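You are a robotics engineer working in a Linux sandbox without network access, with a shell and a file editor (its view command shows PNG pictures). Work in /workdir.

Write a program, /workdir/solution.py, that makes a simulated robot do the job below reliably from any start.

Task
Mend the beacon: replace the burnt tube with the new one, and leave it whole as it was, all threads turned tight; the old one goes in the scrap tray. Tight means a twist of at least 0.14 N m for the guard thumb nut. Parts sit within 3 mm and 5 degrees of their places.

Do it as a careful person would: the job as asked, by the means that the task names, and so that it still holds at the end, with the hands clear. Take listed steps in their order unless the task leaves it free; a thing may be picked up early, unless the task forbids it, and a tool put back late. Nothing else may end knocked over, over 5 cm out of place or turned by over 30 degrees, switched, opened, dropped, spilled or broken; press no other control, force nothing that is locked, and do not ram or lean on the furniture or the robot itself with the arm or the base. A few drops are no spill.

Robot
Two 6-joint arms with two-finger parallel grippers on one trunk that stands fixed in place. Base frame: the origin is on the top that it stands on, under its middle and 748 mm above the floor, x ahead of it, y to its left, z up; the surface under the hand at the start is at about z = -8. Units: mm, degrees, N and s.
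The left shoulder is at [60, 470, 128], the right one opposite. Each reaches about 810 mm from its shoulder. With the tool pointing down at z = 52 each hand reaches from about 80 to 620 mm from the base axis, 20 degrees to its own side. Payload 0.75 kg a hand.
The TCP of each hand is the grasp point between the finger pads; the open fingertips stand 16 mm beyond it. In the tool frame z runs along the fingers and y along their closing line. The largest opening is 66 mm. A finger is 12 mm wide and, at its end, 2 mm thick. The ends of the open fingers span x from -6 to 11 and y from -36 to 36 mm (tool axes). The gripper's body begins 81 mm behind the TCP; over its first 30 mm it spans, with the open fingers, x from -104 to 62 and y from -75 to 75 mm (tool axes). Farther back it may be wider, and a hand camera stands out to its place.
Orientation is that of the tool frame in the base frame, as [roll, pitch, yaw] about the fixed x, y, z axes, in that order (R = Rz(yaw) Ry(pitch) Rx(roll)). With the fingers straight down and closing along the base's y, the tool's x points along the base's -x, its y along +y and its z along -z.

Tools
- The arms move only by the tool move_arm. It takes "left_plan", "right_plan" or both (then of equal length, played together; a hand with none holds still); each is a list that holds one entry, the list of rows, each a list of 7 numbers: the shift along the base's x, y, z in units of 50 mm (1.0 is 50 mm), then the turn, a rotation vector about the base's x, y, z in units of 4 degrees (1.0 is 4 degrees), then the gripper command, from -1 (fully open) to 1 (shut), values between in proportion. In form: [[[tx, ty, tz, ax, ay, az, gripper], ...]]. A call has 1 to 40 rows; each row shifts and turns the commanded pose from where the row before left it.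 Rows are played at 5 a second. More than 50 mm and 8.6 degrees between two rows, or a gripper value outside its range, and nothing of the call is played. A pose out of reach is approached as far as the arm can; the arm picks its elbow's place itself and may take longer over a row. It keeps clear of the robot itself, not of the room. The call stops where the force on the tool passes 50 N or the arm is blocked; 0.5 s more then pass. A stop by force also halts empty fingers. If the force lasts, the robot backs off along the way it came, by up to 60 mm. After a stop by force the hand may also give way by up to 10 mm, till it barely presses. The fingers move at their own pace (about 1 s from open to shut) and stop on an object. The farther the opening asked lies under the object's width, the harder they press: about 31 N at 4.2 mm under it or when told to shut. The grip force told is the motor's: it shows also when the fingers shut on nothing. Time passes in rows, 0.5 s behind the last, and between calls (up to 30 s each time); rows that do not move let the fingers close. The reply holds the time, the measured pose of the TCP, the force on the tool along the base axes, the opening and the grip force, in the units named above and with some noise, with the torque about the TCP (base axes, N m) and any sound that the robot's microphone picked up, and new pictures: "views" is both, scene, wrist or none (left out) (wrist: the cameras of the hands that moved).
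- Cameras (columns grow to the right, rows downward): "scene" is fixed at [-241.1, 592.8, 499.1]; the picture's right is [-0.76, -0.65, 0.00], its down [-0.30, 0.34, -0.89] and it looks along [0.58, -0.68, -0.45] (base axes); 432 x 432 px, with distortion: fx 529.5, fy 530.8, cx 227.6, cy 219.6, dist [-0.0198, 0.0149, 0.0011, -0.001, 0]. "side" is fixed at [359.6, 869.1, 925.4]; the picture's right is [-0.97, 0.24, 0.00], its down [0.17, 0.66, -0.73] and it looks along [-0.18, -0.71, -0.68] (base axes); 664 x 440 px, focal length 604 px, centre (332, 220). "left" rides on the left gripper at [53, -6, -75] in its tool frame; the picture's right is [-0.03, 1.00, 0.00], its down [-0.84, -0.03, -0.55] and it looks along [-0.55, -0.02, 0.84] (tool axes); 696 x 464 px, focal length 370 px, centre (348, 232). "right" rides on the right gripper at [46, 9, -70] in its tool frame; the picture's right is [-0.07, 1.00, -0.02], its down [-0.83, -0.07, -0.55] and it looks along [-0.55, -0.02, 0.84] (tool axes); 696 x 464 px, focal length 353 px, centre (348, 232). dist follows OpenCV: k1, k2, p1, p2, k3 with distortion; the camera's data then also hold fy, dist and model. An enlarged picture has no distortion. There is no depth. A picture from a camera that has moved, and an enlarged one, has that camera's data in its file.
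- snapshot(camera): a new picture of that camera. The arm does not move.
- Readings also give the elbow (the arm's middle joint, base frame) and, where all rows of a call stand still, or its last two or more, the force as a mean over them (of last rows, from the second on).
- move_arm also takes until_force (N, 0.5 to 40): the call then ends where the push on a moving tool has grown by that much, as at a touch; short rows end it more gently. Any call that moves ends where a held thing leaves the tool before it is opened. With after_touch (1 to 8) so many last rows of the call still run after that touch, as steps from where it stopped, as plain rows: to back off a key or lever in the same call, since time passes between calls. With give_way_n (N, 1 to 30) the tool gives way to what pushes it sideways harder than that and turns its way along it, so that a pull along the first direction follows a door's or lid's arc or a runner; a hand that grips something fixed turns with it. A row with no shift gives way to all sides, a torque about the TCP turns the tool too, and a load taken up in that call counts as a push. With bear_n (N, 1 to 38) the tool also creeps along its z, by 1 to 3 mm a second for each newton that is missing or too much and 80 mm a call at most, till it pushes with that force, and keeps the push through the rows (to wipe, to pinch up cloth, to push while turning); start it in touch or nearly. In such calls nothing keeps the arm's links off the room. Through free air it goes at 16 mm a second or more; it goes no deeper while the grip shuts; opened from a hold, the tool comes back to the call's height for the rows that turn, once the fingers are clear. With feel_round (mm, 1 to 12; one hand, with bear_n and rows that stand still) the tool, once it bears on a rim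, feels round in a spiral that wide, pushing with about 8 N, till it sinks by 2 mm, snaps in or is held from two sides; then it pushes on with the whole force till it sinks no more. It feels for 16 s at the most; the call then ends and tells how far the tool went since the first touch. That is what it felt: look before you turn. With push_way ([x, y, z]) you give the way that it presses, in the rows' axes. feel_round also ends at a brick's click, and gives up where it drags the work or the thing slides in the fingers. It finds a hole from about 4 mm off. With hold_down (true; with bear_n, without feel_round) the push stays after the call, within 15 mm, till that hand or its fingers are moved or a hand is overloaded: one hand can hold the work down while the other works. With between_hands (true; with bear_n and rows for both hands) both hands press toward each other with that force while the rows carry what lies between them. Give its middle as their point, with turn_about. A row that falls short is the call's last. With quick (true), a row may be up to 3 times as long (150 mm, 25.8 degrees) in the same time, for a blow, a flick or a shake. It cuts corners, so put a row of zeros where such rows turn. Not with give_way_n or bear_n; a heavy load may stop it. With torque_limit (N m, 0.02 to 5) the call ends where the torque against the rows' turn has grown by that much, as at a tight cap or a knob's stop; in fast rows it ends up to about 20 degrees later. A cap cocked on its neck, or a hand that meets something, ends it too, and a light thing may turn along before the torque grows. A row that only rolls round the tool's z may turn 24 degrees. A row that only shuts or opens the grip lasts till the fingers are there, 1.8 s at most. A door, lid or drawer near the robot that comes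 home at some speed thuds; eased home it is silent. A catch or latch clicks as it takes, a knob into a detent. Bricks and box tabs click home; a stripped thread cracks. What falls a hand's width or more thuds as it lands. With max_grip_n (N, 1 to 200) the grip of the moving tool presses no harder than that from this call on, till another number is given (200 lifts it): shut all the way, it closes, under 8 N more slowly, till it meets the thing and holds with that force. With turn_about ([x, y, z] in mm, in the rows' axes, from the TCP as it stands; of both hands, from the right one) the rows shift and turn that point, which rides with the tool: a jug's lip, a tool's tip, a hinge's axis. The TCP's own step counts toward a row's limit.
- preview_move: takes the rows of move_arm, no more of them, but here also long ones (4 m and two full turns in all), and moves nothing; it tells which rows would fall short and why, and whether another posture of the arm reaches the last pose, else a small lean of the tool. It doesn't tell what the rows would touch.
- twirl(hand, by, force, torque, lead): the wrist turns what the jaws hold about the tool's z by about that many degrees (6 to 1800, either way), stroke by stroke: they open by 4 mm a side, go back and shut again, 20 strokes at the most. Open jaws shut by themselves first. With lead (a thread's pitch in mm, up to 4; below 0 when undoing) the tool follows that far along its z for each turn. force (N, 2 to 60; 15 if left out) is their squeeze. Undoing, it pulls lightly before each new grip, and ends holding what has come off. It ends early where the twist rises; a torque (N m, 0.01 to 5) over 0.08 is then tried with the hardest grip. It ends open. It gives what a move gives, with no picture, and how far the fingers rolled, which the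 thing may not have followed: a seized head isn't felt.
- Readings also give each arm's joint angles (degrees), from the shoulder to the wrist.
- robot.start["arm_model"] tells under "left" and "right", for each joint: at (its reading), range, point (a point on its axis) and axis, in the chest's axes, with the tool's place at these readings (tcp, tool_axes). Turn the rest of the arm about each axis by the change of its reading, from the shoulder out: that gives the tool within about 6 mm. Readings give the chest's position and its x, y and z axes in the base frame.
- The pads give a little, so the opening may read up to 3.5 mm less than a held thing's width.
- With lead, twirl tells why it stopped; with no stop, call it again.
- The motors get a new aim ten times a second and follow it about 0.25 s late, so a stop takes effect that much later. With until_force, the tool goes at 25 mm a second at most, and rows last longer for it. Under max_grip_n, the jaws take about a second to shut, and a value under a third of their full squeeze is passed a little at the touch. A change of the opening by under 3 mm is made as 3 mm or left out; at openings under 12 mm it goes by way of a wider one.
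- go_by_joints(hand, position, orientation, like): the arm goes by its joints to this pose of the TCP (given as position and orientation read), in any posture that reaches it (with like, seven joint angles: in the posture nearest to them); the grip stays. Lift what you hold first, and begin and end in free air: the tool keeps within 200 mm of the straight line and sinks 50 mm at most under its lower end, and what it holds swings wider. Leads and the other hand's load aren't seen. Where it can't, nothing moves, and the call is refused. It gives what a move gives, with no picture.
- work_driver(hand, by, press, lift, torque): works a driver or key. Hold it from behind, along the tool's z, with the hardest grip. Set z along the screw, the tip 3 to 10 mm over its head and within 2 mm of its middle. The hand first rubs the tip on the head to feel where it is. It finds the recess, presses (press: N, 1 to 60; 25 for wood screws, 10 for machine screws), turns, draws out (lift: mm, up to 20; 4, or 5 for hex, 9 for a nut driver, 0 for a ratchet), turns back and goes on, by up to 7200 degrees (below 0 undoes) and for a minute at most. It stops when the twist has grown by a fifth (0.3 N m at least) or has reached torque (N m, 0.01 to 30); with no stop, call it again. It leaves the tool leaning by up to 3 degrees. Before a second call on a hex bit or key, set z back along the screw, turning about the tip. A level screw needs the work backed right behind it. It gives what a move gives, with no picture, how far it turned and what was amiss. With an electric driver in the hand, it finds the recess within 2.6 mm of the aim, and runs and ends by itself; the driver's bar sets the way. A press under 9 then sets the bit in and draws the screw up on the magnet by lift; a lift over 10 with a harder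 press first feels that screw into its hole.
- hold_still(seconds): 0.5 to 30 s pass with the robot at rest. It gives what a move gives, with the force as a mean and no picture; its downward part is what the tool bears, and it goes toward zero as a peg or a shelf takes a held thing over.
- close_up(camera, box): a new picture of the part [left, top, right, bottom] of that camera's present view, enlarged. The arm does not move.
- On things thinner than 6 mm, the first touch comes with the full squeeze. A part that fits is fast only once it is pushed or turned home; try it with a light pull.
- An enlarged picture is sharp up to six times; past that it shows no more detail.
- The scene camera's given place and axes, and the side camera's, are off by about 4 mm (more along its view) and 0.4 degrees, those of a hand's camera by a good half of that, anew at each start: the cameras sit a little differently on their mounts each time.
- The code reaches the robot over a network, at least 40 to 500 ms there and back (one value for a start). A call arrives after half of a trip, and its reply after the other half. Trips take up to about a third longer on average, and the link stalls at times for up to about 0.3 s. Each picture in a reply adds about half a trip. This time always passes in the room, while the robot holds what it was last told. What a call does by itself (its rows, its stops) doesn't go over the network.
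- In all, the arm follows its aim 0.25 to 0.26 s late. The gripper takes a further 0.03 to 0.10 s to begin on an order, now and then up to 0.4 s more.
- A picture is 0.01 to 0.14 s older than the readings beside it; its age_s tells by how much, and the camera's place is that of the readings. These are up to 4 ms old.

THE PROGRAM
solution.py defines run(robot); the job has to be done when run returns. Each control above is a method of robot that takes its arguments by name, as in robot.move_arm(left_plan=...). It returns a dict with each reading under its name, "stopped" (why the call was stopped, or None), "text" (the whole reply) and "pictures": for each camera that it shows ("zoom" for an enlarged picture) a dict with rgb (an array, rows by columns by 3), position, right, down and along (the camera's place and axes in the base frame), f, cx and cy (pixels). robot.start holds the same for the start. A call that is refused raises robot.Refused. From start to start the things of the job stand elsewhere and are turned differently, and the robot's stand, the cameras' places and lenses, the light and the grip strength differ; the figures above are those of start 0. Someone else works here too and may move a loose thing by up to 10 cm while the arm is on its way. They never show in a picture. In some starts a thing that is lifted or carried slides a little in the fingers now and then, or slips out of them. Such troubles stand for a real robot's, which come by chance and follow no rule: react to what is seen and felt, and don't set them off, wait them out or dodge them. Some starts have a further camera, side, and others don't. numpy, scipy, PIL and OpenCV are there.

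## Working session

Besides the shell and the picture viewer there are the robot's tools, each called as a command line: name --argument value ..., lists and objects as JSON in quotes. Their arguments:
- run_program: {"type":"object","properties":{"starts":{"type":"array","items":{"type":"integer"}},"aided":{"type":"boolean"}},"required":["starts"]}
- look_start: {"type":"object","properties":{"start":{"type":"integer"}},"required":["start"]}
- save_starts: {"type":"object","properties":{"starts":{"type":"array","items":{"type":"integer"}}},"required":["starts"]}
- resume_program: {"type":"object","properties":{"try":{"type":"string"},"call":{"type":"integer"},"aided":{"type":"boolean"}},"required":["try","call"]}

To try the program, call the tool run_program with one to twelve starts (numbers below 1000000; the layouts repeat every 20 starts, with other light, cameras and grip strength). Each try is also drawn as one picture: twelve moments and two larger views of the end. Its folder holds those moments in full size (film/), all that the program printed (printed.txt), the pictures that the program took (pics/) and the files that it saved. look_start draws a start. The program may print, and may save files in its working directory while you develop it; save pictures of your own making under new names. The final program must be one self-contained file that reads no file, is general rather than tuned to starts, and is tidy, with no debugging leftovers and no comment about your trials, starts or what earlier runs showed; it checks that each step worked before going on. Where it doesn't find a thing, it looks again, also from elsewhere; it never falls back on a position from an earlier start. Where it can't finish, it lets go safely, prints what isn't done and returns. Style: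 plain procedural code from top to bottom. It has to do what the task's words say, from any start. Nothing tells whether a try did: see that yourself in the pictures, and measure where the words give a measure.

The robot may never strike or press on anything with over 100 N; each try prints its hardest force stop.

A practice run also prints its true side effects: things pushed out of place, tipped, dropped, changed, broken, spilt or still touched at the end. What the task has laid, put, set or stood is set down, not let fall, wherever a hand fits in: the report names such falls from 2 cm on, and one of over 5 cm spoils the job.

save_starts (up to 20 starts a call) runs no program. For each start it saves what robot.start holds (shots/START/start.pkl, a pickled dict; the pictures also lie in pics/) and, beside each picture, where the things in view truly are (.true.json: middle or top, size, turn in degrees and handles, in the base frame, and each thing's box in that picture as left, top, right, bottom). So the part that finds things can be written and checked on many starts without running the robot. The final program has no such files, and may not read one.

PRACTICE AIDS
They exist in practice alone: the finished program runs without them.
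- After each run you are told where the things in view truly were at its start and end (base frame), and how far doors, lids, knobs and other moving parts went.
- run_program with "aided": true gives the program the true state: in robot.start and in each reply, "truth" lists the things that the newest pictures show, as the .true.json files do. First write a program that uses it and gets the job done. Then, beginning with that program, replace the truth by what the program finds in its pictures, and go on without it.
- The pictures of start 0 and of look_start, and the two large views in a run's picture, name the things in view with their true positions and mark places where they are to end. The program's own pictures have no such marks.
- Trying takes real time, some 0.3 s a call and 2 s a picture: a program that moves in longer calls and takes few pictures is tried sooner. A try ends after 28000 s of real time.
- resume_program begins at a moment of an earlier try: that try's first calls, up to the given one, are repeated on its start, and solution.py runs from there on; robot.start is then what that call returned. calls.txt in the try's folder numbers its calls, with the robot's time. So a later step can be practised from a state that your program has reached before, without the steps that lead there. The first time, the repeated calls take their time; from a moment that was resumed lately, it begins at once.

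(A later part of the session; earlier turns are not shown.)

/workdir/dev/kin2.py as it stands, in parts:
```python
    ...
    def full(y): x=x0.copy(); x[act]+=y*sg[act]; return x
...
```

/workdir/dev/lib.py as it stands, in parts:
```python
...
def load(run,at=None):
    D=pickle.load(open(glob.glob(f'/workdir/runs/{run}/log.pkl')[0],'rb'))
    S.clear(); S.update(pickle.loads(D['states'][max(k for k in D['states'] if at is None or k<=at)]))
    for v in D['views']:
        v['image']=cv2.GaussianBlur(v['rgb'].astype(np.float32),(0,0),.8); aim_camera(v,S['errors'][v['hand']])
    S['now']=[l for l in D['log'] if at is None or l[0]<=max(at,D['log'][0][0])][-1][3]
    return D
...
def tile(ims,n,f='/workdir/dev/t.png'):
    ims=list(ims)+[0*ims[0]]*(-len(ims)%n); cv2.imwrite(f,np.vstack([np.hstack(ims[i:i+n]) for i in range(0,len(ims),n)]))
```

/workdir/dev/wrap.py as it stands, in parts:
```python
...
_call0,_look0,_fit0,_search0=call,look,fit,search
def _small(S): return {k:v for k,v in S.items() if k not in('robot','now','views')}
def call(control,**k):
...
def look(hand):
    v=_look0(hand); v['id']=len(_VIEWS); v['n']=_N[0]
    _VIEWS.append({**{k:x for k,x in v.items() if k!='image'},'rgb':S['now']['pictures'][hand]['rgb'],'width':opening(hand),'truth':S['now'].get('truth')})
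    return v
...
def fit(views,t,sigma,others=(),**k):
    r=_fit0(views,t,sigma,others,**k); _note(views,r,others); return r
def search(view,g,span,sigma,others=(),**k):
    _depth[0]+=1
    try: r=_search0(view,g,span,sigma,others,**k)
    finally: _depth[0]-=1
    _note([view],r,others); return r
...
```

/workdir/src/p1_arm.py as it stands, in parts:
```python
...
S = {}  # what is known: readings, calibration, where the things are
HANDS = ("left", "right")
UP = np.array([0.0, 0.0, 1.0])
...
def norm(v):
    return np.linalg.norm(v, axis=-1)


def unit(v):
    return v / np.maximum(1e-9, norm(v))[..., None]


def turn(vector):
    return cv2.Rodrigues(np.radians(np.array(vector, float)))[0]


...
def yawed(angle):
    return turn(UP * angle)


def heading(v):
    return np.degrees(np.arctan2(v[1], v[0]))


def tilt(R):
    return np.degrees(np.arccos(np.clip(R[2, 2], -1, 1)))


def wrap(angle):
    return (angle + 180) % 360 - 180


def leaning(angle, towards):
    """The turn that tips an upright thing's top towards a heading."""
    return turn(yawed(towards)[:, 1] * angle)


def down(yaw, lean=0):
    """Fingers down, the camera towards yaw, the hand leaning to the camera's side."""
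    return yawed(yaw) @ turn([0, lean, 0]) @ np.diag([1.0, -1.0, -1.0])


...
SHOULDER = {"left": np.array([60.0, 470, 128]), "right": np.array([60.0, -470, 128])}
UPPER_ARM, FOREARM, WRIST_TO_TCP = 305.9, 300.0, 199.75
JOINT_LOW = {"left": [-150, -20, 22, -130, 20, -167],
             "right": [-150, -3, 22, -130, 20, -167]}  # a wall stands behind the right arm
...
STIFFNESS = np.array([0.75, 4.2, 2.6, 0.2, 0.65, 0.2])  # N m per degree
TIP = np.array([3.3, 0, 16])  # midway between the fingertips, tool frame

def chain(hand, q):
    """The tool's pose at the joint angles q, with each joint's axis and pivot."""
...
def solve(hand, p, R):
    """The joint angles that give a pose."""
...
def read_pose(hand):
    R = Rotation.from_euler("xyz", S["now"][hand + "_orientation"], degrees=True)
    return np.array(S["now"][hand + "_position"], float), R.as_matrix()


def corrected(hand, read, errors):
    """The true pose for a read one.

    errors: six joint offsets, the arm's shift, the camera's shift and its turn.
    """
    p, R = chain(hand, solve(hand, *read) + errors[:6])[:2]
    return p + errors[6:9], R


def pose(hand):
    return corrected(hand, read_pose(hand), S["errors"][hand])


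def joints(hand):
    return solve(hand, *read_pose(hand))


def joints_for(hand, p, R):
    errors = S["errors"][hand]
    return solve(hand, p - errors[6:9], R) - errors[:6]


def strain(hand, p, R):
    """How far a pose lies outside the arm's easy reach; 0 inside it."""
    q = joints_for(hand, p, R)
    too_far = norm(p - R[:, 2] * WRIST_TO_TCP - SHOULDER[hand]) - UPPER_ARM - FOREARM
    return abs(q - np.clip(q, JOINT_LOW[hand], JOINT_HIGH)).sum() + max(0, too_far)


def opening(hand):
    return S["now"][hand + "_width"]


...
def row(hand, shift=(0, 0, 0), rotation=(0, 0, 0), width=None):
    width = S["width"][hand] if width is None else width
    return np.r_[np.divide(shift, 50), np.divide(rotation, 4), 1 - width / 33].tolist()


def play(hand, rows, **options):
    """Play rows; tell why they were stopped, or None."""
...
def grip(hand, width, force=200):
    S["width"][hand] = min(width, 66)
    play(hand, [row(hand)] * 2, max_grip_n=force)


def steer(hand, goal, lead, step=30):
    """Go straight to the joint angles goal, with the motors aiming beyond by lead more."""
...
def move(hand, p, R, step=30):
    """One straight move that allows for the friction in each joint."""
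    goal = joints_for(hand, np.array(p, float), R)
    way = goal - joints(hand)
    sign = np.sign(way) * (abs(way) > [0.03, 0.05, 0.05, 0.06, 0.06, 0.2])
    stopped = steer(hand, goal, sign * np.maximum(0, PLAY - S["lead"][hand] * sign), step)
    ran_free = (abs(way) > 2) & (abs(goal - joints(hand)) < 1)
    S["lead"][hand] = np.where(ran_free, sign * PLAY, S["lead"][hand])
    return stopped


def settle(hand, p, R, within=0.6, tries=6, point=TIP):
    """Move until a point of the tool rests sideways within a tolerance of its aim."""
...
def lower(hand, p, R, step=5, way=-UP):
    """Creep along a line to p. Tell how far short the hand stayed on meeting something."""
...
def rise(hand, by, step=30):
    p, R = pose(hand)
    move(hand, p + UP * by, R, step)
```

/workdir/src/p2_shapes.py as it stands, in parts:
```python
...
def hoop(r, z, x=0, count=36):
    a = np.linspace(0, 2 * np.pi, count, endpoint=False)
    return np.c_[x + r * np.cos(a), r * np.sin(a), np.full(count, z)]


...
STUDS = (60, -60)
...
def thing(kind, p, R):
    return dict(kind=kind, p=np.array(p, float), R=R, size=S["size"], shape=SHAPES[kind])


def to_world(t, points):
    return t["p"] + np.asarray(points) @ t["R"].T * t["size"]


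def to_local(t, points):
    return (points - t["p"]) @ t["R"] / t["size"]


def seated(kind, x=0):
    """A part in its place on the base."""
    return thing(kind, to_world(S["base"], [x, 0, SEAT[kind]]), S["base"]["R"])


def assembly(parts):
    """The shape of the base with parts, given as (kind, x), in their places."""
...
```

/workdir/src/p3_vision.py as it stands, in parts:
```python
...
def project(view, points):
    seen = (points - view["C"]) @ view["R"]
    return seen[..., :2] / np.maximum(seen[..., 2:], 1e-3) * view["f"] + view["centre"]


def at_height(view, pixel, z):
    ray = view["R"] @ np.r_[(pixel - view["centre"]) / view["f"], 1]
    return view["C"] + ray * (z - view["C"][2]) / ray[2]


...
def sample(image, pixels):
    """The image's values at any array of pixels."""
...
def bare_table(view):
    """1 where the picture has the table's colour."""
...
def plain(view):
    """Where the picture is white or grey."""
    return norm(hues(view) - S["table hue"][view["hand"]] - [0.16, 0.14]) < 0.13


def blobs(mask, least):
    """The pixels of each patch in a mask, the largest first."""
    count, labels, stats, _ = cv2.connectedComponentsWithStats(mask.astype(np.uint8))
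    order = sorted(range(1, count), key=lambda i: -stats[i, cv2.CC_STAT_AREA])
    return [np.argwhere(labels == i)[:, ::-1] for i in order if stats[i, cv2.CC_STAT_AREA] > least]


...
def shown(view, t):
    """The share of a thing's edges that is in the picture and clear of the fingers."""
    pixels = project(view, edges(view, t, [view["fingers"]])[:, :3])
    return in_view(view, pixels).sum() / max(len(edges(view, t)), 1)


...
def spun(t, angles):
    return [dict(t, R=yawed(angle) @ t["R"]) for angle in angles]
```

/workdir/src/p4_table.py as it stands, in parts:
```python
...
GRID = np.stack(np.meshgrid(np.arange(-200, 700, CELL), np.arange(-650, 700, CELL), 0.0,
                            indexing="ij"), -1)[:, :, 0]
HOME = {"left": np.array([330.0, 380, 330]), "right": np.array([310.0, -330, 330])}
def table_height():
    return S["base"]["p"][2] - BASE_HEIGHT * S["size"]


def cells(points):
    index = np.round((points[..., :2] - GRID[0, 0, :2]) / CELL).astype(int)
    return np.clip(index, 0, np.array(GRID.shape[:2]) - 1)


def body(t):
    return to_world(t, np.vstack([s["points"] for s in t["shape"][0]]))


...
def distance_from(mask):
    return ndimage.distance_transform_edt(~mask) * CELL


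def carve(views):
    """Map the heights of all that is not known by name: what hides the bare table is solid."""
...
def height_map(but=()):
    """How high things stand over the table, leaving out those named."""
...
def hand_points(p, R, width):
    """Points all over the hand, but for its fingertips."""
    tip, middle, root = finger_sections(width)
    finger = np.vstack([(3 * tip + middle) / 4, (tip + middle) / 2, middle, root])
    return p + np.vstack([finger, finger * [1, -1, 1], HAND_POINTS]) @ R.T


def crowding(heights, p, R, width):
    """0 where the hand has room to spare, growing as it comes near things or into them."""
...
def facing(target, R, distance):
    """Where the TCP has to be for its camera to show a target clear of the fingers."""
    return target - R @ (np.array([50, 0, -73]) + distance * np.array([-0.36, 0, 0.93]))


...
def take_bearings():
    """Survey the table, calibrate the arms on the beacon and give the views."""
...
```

```bash
cd /workdir; python - <<'E'
s=open('src/p1_arm.py').read()
s=s.replace('''def corrected(hand''','''def droop(hand, q):
    """How far the hand's weight bends the wrist beyond what its motors read."""
    _, R, axes, _ = chain(hand, q)
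    return DROOP * (axes[:, 1] * R[0, 2] - axes[:, 0] * R[1, 2])


def corrected(hand''')
s=s.replace('''    p, R = chain(hand, solve(hand, *read) + errors[:6])[:2]
''','''    q = solve(hand, *read)
    p, R = chain(hand, q + errors[:6] + droop(hand, q))[:2]
''')
s=s.replace('''    errors = S["errors"][hand]
    return solve(hand, p - errors[6:9], R) - errors[:6]
''','''    errors = S["errors"][hand]
    q = solve(hand, p - errors[6:9], R) - errors[:6]
    return q - droop(hand, q)


def overreach(hand, p, R):
    """The vector by which a pose is too far from the shoulder."""
    wrist = p - R[:, 2] * WRIST_TO_TCP - SHOULDER[hand]
    return unit(wrist) * max(0, norm(wrist) - 597)
''')
s=s.replace('''    too_far = norm(p - R[:, 2] * WRIST_TO_TCP - SHOULDER[hand]) - UPPER_ARM - FOREARM
''','').replace("+ max(0, too_far)","+ norm(overreach(hand, p, R))")
s=s.replace("goal = joints_for(hand, np.array(p, float), R)","goal = joints_for(hand, p - overreach(hand, p, R), R)")
s=s.replace("TIP = np","DROOP = np.array([0, 0, 0, 0.55, 0.2, 0])\nTIP = np").replace(", 22, -130",", 26, -130")
open('src/p1_arm.py','w').write(s)
s=open('src/p4_table.py').read()
s=s.replace("finger = np.vstack([(3 * tip + middle) / 4, (tip + middle) / 2, middle, root])","finger = np.vstack([*np.linspace(tip, middle, 7)[1:], root])")
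open('src/p4_table.py','w').write(s)
E
cat > src/p5_parts.py <<'E'

# ------------------------------------------------ finding and moving parts

# For each part: the fingertips' height on it, its width there, the squeeze.
GRIPS = {"guard": (79.5, 22.7, 25), "dome": (46, 54.3, 15), "lens": (36, 46.3, 15),
         "ring": (4, 40.3, 15), "nut": (6, 20.7, 20), "tube": (5.5, 23.7, 20)}
# How a part can rest on the table: its tilt and the height of its origin.
RESTS = {"tube": ((103, 20.1), (0, 11.3), (35, 11.4))}
ON_TABLE = [4, 4, 1.5, 0.3, 0.3, 0]
IN_HAND = [2, 0.7, 2, 1.5, 4, 0]
LEAST_MATCH = 0.55


def carried(hand):
    """The thing in a hand, where it is now."""
    (p, R), t = pose(hand), S["held"][hand]
    return dict(t, p=p + R @ t["p"], R=R @ t["R"])


def note_hold(hand, t):
    p, R = pose(hand)
    S["held"][hand] = dict(t, p=R.T @ (t["p"] - p), R=R.T @ t["R"])


def pose_to_put(hand, goal):
    """The hand's pose that brings what it holds to a goal."""
    R = goal["R"] @ S["held"][hand]["R"].T
    return goal["p"] - R @ S["held"][hand]["p"], R


def pose_to_take(t, yaw=-90):
    R = t["R"] @ down(yaw)
    return to_world(t, UP * GRIPS[t["kind"]][0]) - R @ TIP, R


def gap_for(kind):
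    return min(66, GRIPS[kind][1] * S["size"] + 14)


def travel(hand, p, R):
    """Go to a pose, no higher than it takes to clear all that is on the way."""
    heights = ndimage.maximum_filter(height_map(), 5) + table_height()
    points = np.vstack([hand_points(0, np.eye(3), opening(hand)), TIP])
    if hand in S["held"]:
        points = np.vstack([points, body(S["held"][hand])])
    start, start_R = pose(hand)
    level = min(start[2], p[2])
    for at, q in zip(np.linspace(start, p, 25), np.linspace(joints(hand), joints_for(hand, p, R), 25)):
        there = at + points @ chain(hand, q)[1].T
        needed = at[2] + (heights[tuple(cells(there).T)] - there[:, 2]).max() + 10
        level = max(level, min(needed, table_height() + 240))
    stages = [(np.r_[start[:2], level], start_R)] * int(level > start[2] + 3)
    stages += [(np.r_[p[:2], level], R)] * int(level > p[2] + 3) + [(p, R)]
    for stage in stages:
        stopped = move(hand, *stage)
        if stopped:
            return stopped
    return None


def go_home(hand):
    if norm(pose(hand)[0] - HOME[hand]) > 30:
        travel(hand, HOME[hand], down(180))


def take_turn(hand):
    """Clear the table's middle for one hand."""
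    go_home("right" if hand == "left" else "left")


def set_fitted(parts):
    S["fitted"] = parts
    S["base"] = S["things"]["base"] = dict(S["base"], shape=assembly(parts))


def follow_base(view, others=(), span=15):
    """Bring the base's place up to date; tell whether the view shows it."""
    sigma = [3, 3, 0.7, 0, 0, 3]
    t = fit([view], S["base"], sigma, others)
    if t["match"] < 0.7:
        turns = range(-span // 15 * 6, span // 15 * 6 + 1, 6)
        t = max(t, search(view, spun(S["base"], turns), [span, span, 0], sigma, others),
                key=lambda t: t["match"])
    if t["match"] > 0.45:
        S["base"] = S["things"]["base"] = t
    return t["match"] > 0.45


def outlooks(hand, target, distance):
    """Poses that show a target, the easiest first."""
    heights, home = height_map(), heading(SHOULDER[hand] - target)
    found = []
    for yaw in (0, 60, -60, 120, -120):
        turns = [leaning(lean, home) @ down(home + yaw) for lean in (0, 15, -15, 30, 45)]
        poses = [(facing(target, R, distance), R) for R in turns]
        costs = [strain(hand, p, R) + crowding(heights, p, R, 66) for p, R in poses]
        found.append((min(costs), poses[np.argmin(costs)]))
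    found.sort(key=lambda pair: pair[0])
    return [outlook for cost, outlook in found if cost < found[0][0] + 3]


def find_base(hand):
    for outlook in outlooks(hand, S["base"]["p"], 340):
        travel(hand, *outlook)
        if follow_base(look(hand), [carried(hand)] if hand in S["held"] else [], 120):
            return
    raise RuntimeError("the beacon's base was not found")


def resting(kind, place, rests=None):
    """The ways in which a part may rest at a place on the table."""
    guesses = []
    for angle, height in rests or RESTS.get(kind, ((0, 0),)):
        t = thing(kind, np.r_[place[:2], table_height() + height * S["size"]], turn([0, angle, 0]))
        guesses += spun(t, range(0, 360, 15) if angle else range(0, 180, 10) if kind == "guard" else [0])
    return guesses


def sigma_for(t):
    return ON_TABLE[:5] + [8 * (t["kind"] == "guard" or tilt(t["R"]) > 5)]


def sight_tube(views):
    """The likeliest places of the new tube: small white things on the bare table."""
    found = []
    for view in views:
        table, light = bare_table(view), view["image"].mean(-1)
        white = plain(view) & (light > 0.9 * (light * table).sum() / (table.sum() + 1))
        for blob in blobs(ndimage.binary_opening(white, iterations=2), 60):
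            place = at_height(view, blob.mean(0), table_height() + 18)
            pixel = norm(place - view["C"]) / view["f"]
            around = sample(table, project(view, place + hoop(42, 0))).mean()
            if len(blob) * pixel ** 2 < 3500 and around > 0.45 and pixel < 2:
                t = search(view, resting("tube", place), [14, 14, 0], ON_TABLE[:5] + [8])
                found.append(dict(t, merit=t["match"] * shown(view, t)))
    votes = [sum(u["merit"] ** 4 for u in found if norm(u["p"] - t["p"]) < 20) + t["merit"] for t in found]
    return [found[i] for i in np.argsort(votes)[::-1]]


def see(view, t, span=15):
    """The thing as the view shows it near its last place, or None."""
    others = [u for u in S["things"].values() if norm(u["p"] - t["p"]) > 40]
    turns = (0, -15, 15) if sigma_for(t)[5] else (0,)
    seen = search(view, spun(t, turns), [span, span, 0], sigma_for(t), others)
    return seen if seen["match"] > LEAST_MATCH else None


def find(hand, name):
    """Look for a loose part, first where it was, then all round there."""
    t = S["things"][name]
    travel(hand, *outlooks(hand, body(t).mean(0), 200)[0])
    view = look(hand)
    seen = see(view, t)
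    if not seen:
        seen = search(view, resting(t["kind"], t["p"]), [25, 25, 0], ON_TABLE[:5] + [8])
        if seen["match"] < LEAST_MATCH:
            raise RuntimeError(f"the {name} was not found")
    S["things"][name] = seen
    return seen


def check_hold(hand, view):
    """Measure how the thing lies in the fingers; tell whether it is still there."""
    t = carried(hand)
    if not holds(hand, t["kind"]):
        return False
    sigma = [2, 2, 2, 3, 3, 3 * (t["kind"] == "guard")]
    seen = fit([view], t, sigma)
    note_hold(hand, seen)
    return True


def holds(hand, kind):
    return -4.5 < opening(hand) - GRIPS[kind][1] * S["size"] < 2.5


def close_on(hand, t, p, R):
    """Go down to a thing and grip it."""
    above = (pose(hand)[0] - p) @ UP
    settle(hand, p + UP * above, R, 1.2)
    lower(hand, p + UP * 8, R, 12)
    lower(hand, p, R)
    grip(hand, 0, GRIPS[t["kind"]][2])
    if holds(hand, t["kind"]):
        note_hold(hand, t)
        return True
    let_go(hand, t["kind"], above)
    return False


def let_go(hand, kind, height):
    grip(hand, gap_for(kind))
    S["held"].pop(hand, None)
    p, R = pose(hand)
    move(hand, p + UP * 12, R, 6)
    move(hand, p + UP * height, R)


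def parking_place(hand, kind):
    """A clear place for a part, near the beacon and out of the hands' way."""
    heights = height_map()
    top = body(thing(kind, np.zeros(3), np.eye(3)))[:, 2].max()
    room = distance_from((heights > 0) | (GRID[..., 0] < 20) | (S["ceiling"] < top + 15))
    spare = room - GRIPS[kind][1] / 2 - 30 * (kind == "guard")
    cost = norm(GRID - S["base"]["p"]) - 4 * np.minimum(spare, 35) + 1e4 * (spare < 12)
    cost += 0.5 * abs(norm((GRID - SHOULDER[hand])[..., :2]) - 370)
    best = (np.inf, None)
    for i in np.argsort(cost[::3, ::3], axis=None)[:250]:
        place, spent = GRID[::3, ::3].reshape(-1, 3)[i] + UP * table_height(), cost[::3, ::3].flat[i]
        for yaw in (0, 30, -30, 60, -60, 90, -90) if spent < best[0] else ():
            t = thing(kind, place, yawed(heading(carried(hand)["R"][:, 0]) + yaw))
            p, R = pose_to_put(hand, t)
            trouble = strain(hand, p, R) + strain(hand, p + UP * 70, R) + crowding(heights, p, R, gap_for(kind))
            trouble += max(0, 15 - room[tuple(cells(body(t)).T)].min())
            best = min(best, (spent + 50 * trouble + 0.3 * abs(yaw), t), key=lambda pair: pair[0])
    return best[1]


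def set_down(hand, name, goal):
    """Stand what the hand holds on the table."""
    p, R = pose_to_put(hand, goal)
    travel(hand, p + UP * 22, R)
    check_hold(hand, look(hand))
    p, R = pose_to_put(hand, goal)
    lower(hand, p + UP * 6, R, 8)
    lower(hand, p - UP * 2, R, 2.5)
    t = carried(hand)
    S["things"][name] = dict(goal, p=np.r_[t["p"][:2], goal["p"][2]])
    ease(hand)
    let_go(hand, t["kind"], body(t)[:, 2].max() - p[2] + 30)


def ease(hand):
    """Take back the push that the motors have built up."""
    steer(hand, joints(hand), -S["lead"][hand])


# How far a part has to rise to come clear of what it sits over.
CLEAR = {"guard": 80, "dome": 70, "lens": 61, "ring": 58, "nut": 22, "tube": 22}


def take_off(hand, kind):
    """Lift a part off the beacon and park it."""
    take_turn(hand)
    grip(hand, gap_for(kind))
    for _ in range(3):
        t = seated(kind)
        p, R = pose_to_take(t)
        top = body(S["base"])[:, 2].max()
        travel(hand, np.r_[p[:2], top + 32], R)
        view = look(hand)
        if not follow_base(view):
            find_base(hand)
            continue
        t = fit([view], seated(kind), [1.5, 1.5, 0, 0, 0, 0])
        p, R = pose_to_take(t)
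        if close_on(hand, t, p, R):
            break
    else:
        raise RuntimeError(f"the {kind} could not be gripped")
    set_fitted([part for part in S["fitted"] if part[0] != kind])
    lower(hand, p + UP * 20, R, 7, UP)
    lower(hand, p + UP * CLEAR[kind] * S["size"], R, 20, UP)
    check_hold(hand, look(hand))
    set_down(hand, kind, parking_place(hand, kind))

E
cat > src/p6_nuts.py <<'E'

# -------------------------------------------------------------- thumb nuts

STROKE = 40  # as far as the fingers can turn beside the guard
THREAD = 5.3  # how far a nut rises from tight to free


def nut_pose(hand, x, risen=0, roll=0):
    """The hand's pose on the nut at x, leaning a little away from the guard."""
    nut = seated("nut", x)
    outward = heading(nut["p"] - S["base"]["p"])
    poses = []
    for yaw in (outward, outward + 180):
        R = leaning(4.5, outward) @ down(yaw)
        poses.append((to_world(nut, UP * (GRIPS["nut"][0] + risen)) - R @ [2, 0, 16], R))
    p, R = min(poses, key=lambda pair: abs(joints_for(hand, *pair)[5] - S["roll"].get((hand, x), 0)))
    S["roll"][hand, x] = joints_for(hand, p, R)[5]
    return p, R @ yawed(roll)


def nut_hand(x):
    def effort(hand):
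        p, R = nut_pose(hand, x)
        return strain(hand, p + UP * 60, R) + (hand != S["main"])
    return min(HANDS, key=effort)


def nut_rise(view, x, risen):
    """How far the nut at x stands over its seat."""
    set_fitted([part for part in S["fitted"] if part != ("nut", x)])
    nut = seated("nut", x)
    nut["p"] = nut["p"] + UP * risen * S["size"]
    nut = search(view, [nut], [6, 6, 0], [3, 3, 2, 0, 0, 0])
    follow_base(view, [nut])
    return to_local(seated("nut", x), nut["p"])


def strokes(hand, way, count, squeeze):
    """Turn the nut on (way 1) or off (way -1) in quick strokes."""
    half, shut = read_pose(hand)[1][:, 2] * way * STROKE / 2, GRIPS["nut"][1] * S["size"] - squeeze
    there = [row(hand, rotation=half, width=shut)] * 2 + [row(hand, width=shut)]
    back = [row(hand, rotation=-half)] * 2 + [row(hand)]
    return play(hand, (there + back) * count, max_grip_n=200)


def reach_nut(hand, x, risen, roll):
    grip(hand, GRIPS["nut"][1] * S["size"] + 7)
    p, R = nut_pose(hand, x, risen)
    outward = unit((p - S["base"]["p"]) * [1, 1, 0])
    travel(hand, p + UP * 30 + outward * 15, R)
    if not follow_base(look(hand)):
        find_base(hand)
    p, R = nut_pose(hand, x, risen)
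    settle(hand, p + UP * 20, R, 1)
    lower(hand, p, R)
    settle(hand, *nut_pose(hand, x, risen, roll), 1)


def unscrew(x):
    hand, name = nut_hand(x), f"nut {STUDS.index(x) + 1}"
    take_turn(hand)
    reach_nut(hand, x, 0, STROKE / 2)
    risen = 0
    for batch in range(11):
        nut_rise(look(hand), x, risen)
        settle(hand, *nut_pose(hand, x, risen, STROKE / 2), 1)
        strokes(hand, -1, 6, 20)
        risen = min(THREAD, risen + 0.53)
    nut_rise(look(hand), x, risen)
    p, R = nut_pose(hand, x, risen)
    p -= R[:, 0] * 1.3
    settle(hand, p, R, 1)
    grip(hand, 0, GRIPS["nut"][2])
    note_hold(hand, thing("nut", to_world(seated("nut", x), UP * risen), yawed(heading(R[:, 0]) + 90)))
    lower(hand, p + UP * 16, R, 4, UP)
    check_hold(hand, look(hand))
    set_down(hand, name, parking_place(hand, "nut"))

E
cat > src/p7_tube.py <<'E'

# --------------------------------------------------------------- the tubes

def side_grips(t):
    """Ways to take a tube that is not upright, the best first: cost, hand, pose."""
    heights, coil, angle = height_map(but=["new tube"]), heading(t["R"][:, 2]), tilt(t["R"])
    ways = []
    for skew in (57, 70, 80, 90) if angle > 60 else (0, 17, 35):  # between the fingers and the tube's axis
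        for camera in (coil + 180, coil):
            for sideways in (0, 20, -20):
                R = turn(t["R"][:, 2] * sideways) @ leaning(angle - skew, coil) @ down(camera)
                along = 11.5 + 0.2 * max(0, skew - 75 + 8 * (camera == coil))
                p = to_world(t, UP * along) - R @ (TIP - [0, 0, 3.5])
                for hand in HANDS:
                    cost = crowding(heights, p, R, gap_for("tube")) + strain(hand, p, R) + strain(hand, p + UP * 50, R)
                    cost += 0.5 * (skew > 60) + abs(angle - skew) / 100 + abs(sideways) / 40
                    ways.append((cost + 0.3 * (camera == coil) + 0.3 * (hand != S["main"]), hand, p, R))
    return sorted(ways, key=lambda way: way[0])


def standing_place(hand):
    """Where and how the hand can stand the tube that it holds: upright, or else on its rim and pins."""
    heights = height_map()
    room = distance_from((heights > 0) | (GRID[..., 0] < 20) | (S["ceiling"] < 80))
    cost = 0.3 * norm(GRID - S["base"]["p"]) - 4 * np.minimum(room, 70)
    for arm in {hand, S["main"]}:
        cost += 0.5 * abs(norm((GRID - SHOULDER[arm])[..., :2]) - 370)
    back = -S["held"][hand]["R"][2]  # towards the wrist, in the tube's frame
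    angle, height = RESTS["tube"][1 if back[2] > 0.45 else 2]
    best = (np.inf, None)
    for i in np.argsort(cost[::4, ::4], axis=None)[:120]:
        place = GRID[::4, ::4].reshape(-1, 3)[i] + UP * (table_height() + height * S["size"])
        spent = cost[::4, ::4].flat[i] + 50 * strain(S["main"], place + UP * 90, down(180))
        for towards in range(0, 360, 20) if spent < best[0] else ():
            t = thing("tube", place, leaning(-angle, towards) @ yawed(towards - heading(back)))
            p, R = pose_to_put(hand, t)
            trouble = strain(hand, p, R) + strain(hand, p + UP * 60, R) + crowding(heights, p, R, gap_for("tube"))
            swing = abs(joints_for(hand, p, R) - joints(hand))[3:].sum()
            best = min(best, (spent + 50 * trouble + 0.2 * swing, t), key=lambda pair: pair[0])
    return best[1]


def stand_tube():
    """Stand the new tube on its pins."""
    for _ in range(6):
        hand = side_grips(S["things"]["new tube"])[0][1]
        take_turn(hand)
        grip(hand, 66)
        t = find(hand, "new tube")
        if tilt(t["R"]) < 10:
            return
        _, hand, p, R = side_grips(t)[0]
        take_turn(hand)
        grip(hand, gap_for("tube"))
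        travel(hand, p + UP * 45, R)
        seen = see(look(hand), t) or t
        p = p + seen["p"] - t["p"]
        if close_on(hand, seen, p, R):
            del S["things"]["new tube"]
            rise(hand, 25, 10)
            check_hold(hand, look(hand))
            set_down(hand, "new tube", standing_place(hand))
    raise RuntimeError("the new tube could not be stood up")


def pulling_pose(hand, towards):
    """The left hand astride the burnt tube or the right one on it, leaning towards a heading."""
    R = down(towards + 180, -38)
    if hand == "left":
        return S["base"]["p"] + yawed(towards)[:, 0] * 14 - R @ [-1.7, 0, 16], R
    return to_world(S["base"], UP * 11.5) - R @ (TIP - [0, 0, 3.5]), R


def plan_pull():
    """The headings towards which the two hands lean, nearly opposite to one another."""
    heights, costs = height_map(but=["base"]), {}
    for hand in HANDS:
        for towards in range(-180, 180, 5):
            p, R = pulling_pose(hand, towards)
            q = joints_for(hand, p, R)
            off_axis = abs(wrap(2 * (towards - heading(S["base"]["R"][:, 0])))) / 2
            costs[hand, towards] = (strain(hand, p, R) + strain(hand, p + UP * 60, R) + crowding(heights, p, R, 50)
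                                    + 6 * abs(np.sin(np.radians(q[3:5])).prod())
                                    + 0.7 * (hand == "left" and 18 < off_axis < 50))
    pairs = [(a, wrap(a + apart)) for a in range(-180, 180, 5) for apart in range(155, 206, 5)]
    best = min(pairs, key=lambda ab: costs["left", ab[0]] + costs["right", ab[1]] - abs(wrap(ab[0] - ab[1])) / 15)
    return dict(zip(HANDS, best))


def keep_clear(p, R, width):
    """Keep tall things from being parked where a hand will be."""
    points = hand_points(p, R, width)
    ceiling = np.full(GRID.shape[:2], 999.0)
    np.minimum.at(ceiling, tuple(cells(points).T), points[:, 2] - table_height())
    S["ceiling"] = np.minimum(S["ceiling"], ndimage.minimum_filter(ceiling, 9))

E
cat > src/p8_run.py <<'E'

# ----------------------------------------------------------------- the job

def prepare(robot):
    S.clear()
    S.update({"robot": robot, "now": robot.start, "size": 1.0, "things": {}, "held": {}, "roll": {},
              "table hue": {}, "ceiling": np.full(GRID.shape[:2], 999.0),
              "errors": {hand: np.zeros(15) for hand in HANDS},
              "lead": {hand: np.zeros(6) for hand in HANDS}, "width": dict.fromkeys(HANDS, 66),
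              "fitted": [(kind, 0) for kind in ("tube", "ring", "lens", "dome", "guard")]
              + [("nut", x) for x in STUDS]})
    views = take_bearings()
    places = sight_tube(views)
    if not places:
        raise RuntimeError("the new tube was not found")
    S["things"]["new tube"] = places[0]
    carve(views)
    for hand, towards in plan_pull().items():
        keep_clear(*pulling_pose(hand, towards), 50)


def run(robot):
    prepare(robot)
    stand_tube()
    for x in STUDS:
        unscrew(x)
    for kind in ("guard", "dome", "lens", "ring"):
        take_off(S["main"], kind)
E
sed -i "s/k not in('robot','now','views')/k not in('robot','now','views','finger views')/" dev/wrap.py
cat > dev/t5.py <<'E'
exec(open('dev/lib.py').read())
ims=[]
for s in (1,2,14,17):
    D=load(f'017_start{s}'); V=D['views']; S.update(held={},roll={},ceiling=np.full(GRID.shape[:2], 999.0)); set_fitted(S['fitted'])
    t0=time.time(); P=sight_tube(V); print(s,time.time()-t0,[(t['p'].round().tolist(),round(heading(t['R'][:,2])),round(tilt(t['R'])),round(float(t['merit']),2)) for t in P[:3]+P[-2:]],len(P))
    S['things']['new tube']=P[0]; carve(V); pl=plan_pull(); print(pl,[(joints_for(h,*pulling_pose(h,a)).round(),strain(h,*pulling_pose(h,a))) for h,a in pl.items()])
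    for c,h,p,R in side_grips(P[0])[:2]: print('  ',c,h,p,joints_for(h,p,R).round(),180-tilt(R))
    print([nut_hand(x) for x in STUDS],S['main'])
    H=height_map(); ims.append(cv2.resize(cv2.applyColorMap((H.clip(0,300)/300*255).astype(np.uint8)[::-1,::-1],cv2.COLORMAP_JET),None,fx=2.5,fy=2.5,interpolation=0))
tile(ims,2)
E
python dev/t5.py
```

```text
1 7.462438344955444 [([254.0, 98.0, 17.0], 6, 103, 0.96), ([254.0, 99.0, 17.0], 5, 103, 0.96), ([253.0, 100.0, 17.0], 5, 103, 0.94), ([210.0, 26.0, 17.0], 133, 103, 0.5), ([51.0, -22.0, 17.0], 152, 103, 0.45)] 46
{'left': 90, 'right': -95} [(array([ -64.,   31.,   98.,  -48.,   21., -117.]), np.float64(0.0)), (array([ 61.,  23., 109.,  54.,  20., 115.]), np.float64(0.40289638344721723))]
   0.9300384639058419 left [273.61 100.33  25.58] [-55.  37.  82. -15.  66. -56.] 13.003846390584187
   1.230038463905842 left [268.72  99.83  26.72] [-55.  37.  83. -15.  66. 124.] 13.003846390584187
['right', 'right'] right
2 2.6331629753112793 [([438.0, 468.0, 16.0], -104, 103, 0.93), ([422.0, 457.0, 16.0], 79, 103, 0.83), ([435.0, 464.0, 16.0], -100, 103, 0.77), ([642.0, -425.0, 8.0], -29, 35, 0.3), ([416.0, 327.0, 16.0], 165, 103, 0.0)] 15
{'left': 85, 'right': -90} [(array([-49.,  -6., 146., -69.,  28., -73.]), np.float64(0.0)), (array([ 81.,  62.,  42.,   6.,  42., 163.]), np.float64(0.0))]
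   0.6303196313332051 left [433.57 449.28  24.64] [-11.  26. 102.  16.  51.  85.] 13.031963133320517
   0.8650367902915129 left [433.56 449.27  23.86] [-16.  27. 103.  29.  53.  72.] 23.031963133320488
['left', 'left'] left
14 5.042294025421143 [([349.0, -43.0, 15.0], -35, 103, 0.97), ([343.0, -38.0, 16.0], -35, 103, 1.0), ([348.0, -46.0, 15.0], -35, 103, 0.84), ([347.0, 139.0, 7.0], 164, 35, 0.29), ([238.0, 418.0, 7.0], 94, 35, 0.26)] 31
{'left': 80, 'right': -100} [(array([-27.,  17., 120., -60.,  44., -69.]), np.float64(0.0)), (array([ 68.,  62.,  42.,  11.,  37., 160.]), np.float64(0.0))]
   0.9299109967241865 right [365.62 -55.16  23.45] [49. 51. 60. 13. 69. 78.] 12.991099672418642
   1.0299109967241866 right [365.52 -55.09  22.7 ] [45. 53. 59. 23. 71. 71.] 22.991099672418642
['left', 'left'] left
17 5.974284648895264 [([161.0, 138.0, 15.0], 166, 103, 0.99), ([158.0, 136.0, 16.0], 166, 103, 0.98), ([161.0, 137.0, 16.0], 166, 103, 0.97), ([458.0, -92.0, 15.0], -85, 103, 0.33), ([291.0, -249.0, 7.0], 32, 35, 0.26)] 35
{'left': 95, 'right': -95} [(array([ -64.,   34.,   93.,  -37.,   21., -127.]), np.float64(0.0)), (array([ 58.,  24., 108.,  54.,  20., 106.]), np.float64(0.0))]
   0.7596302262612228 left [139.02 143.24  19.07] [-102.   25.  121.   64.   54.   45.] 45.96302262612227
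   0.9296302262612228 left [141.29 142.67  23.52] [-83.  18. 114.  18.  45.  99.] 12.963022626122267
['right', 'right'] right
```

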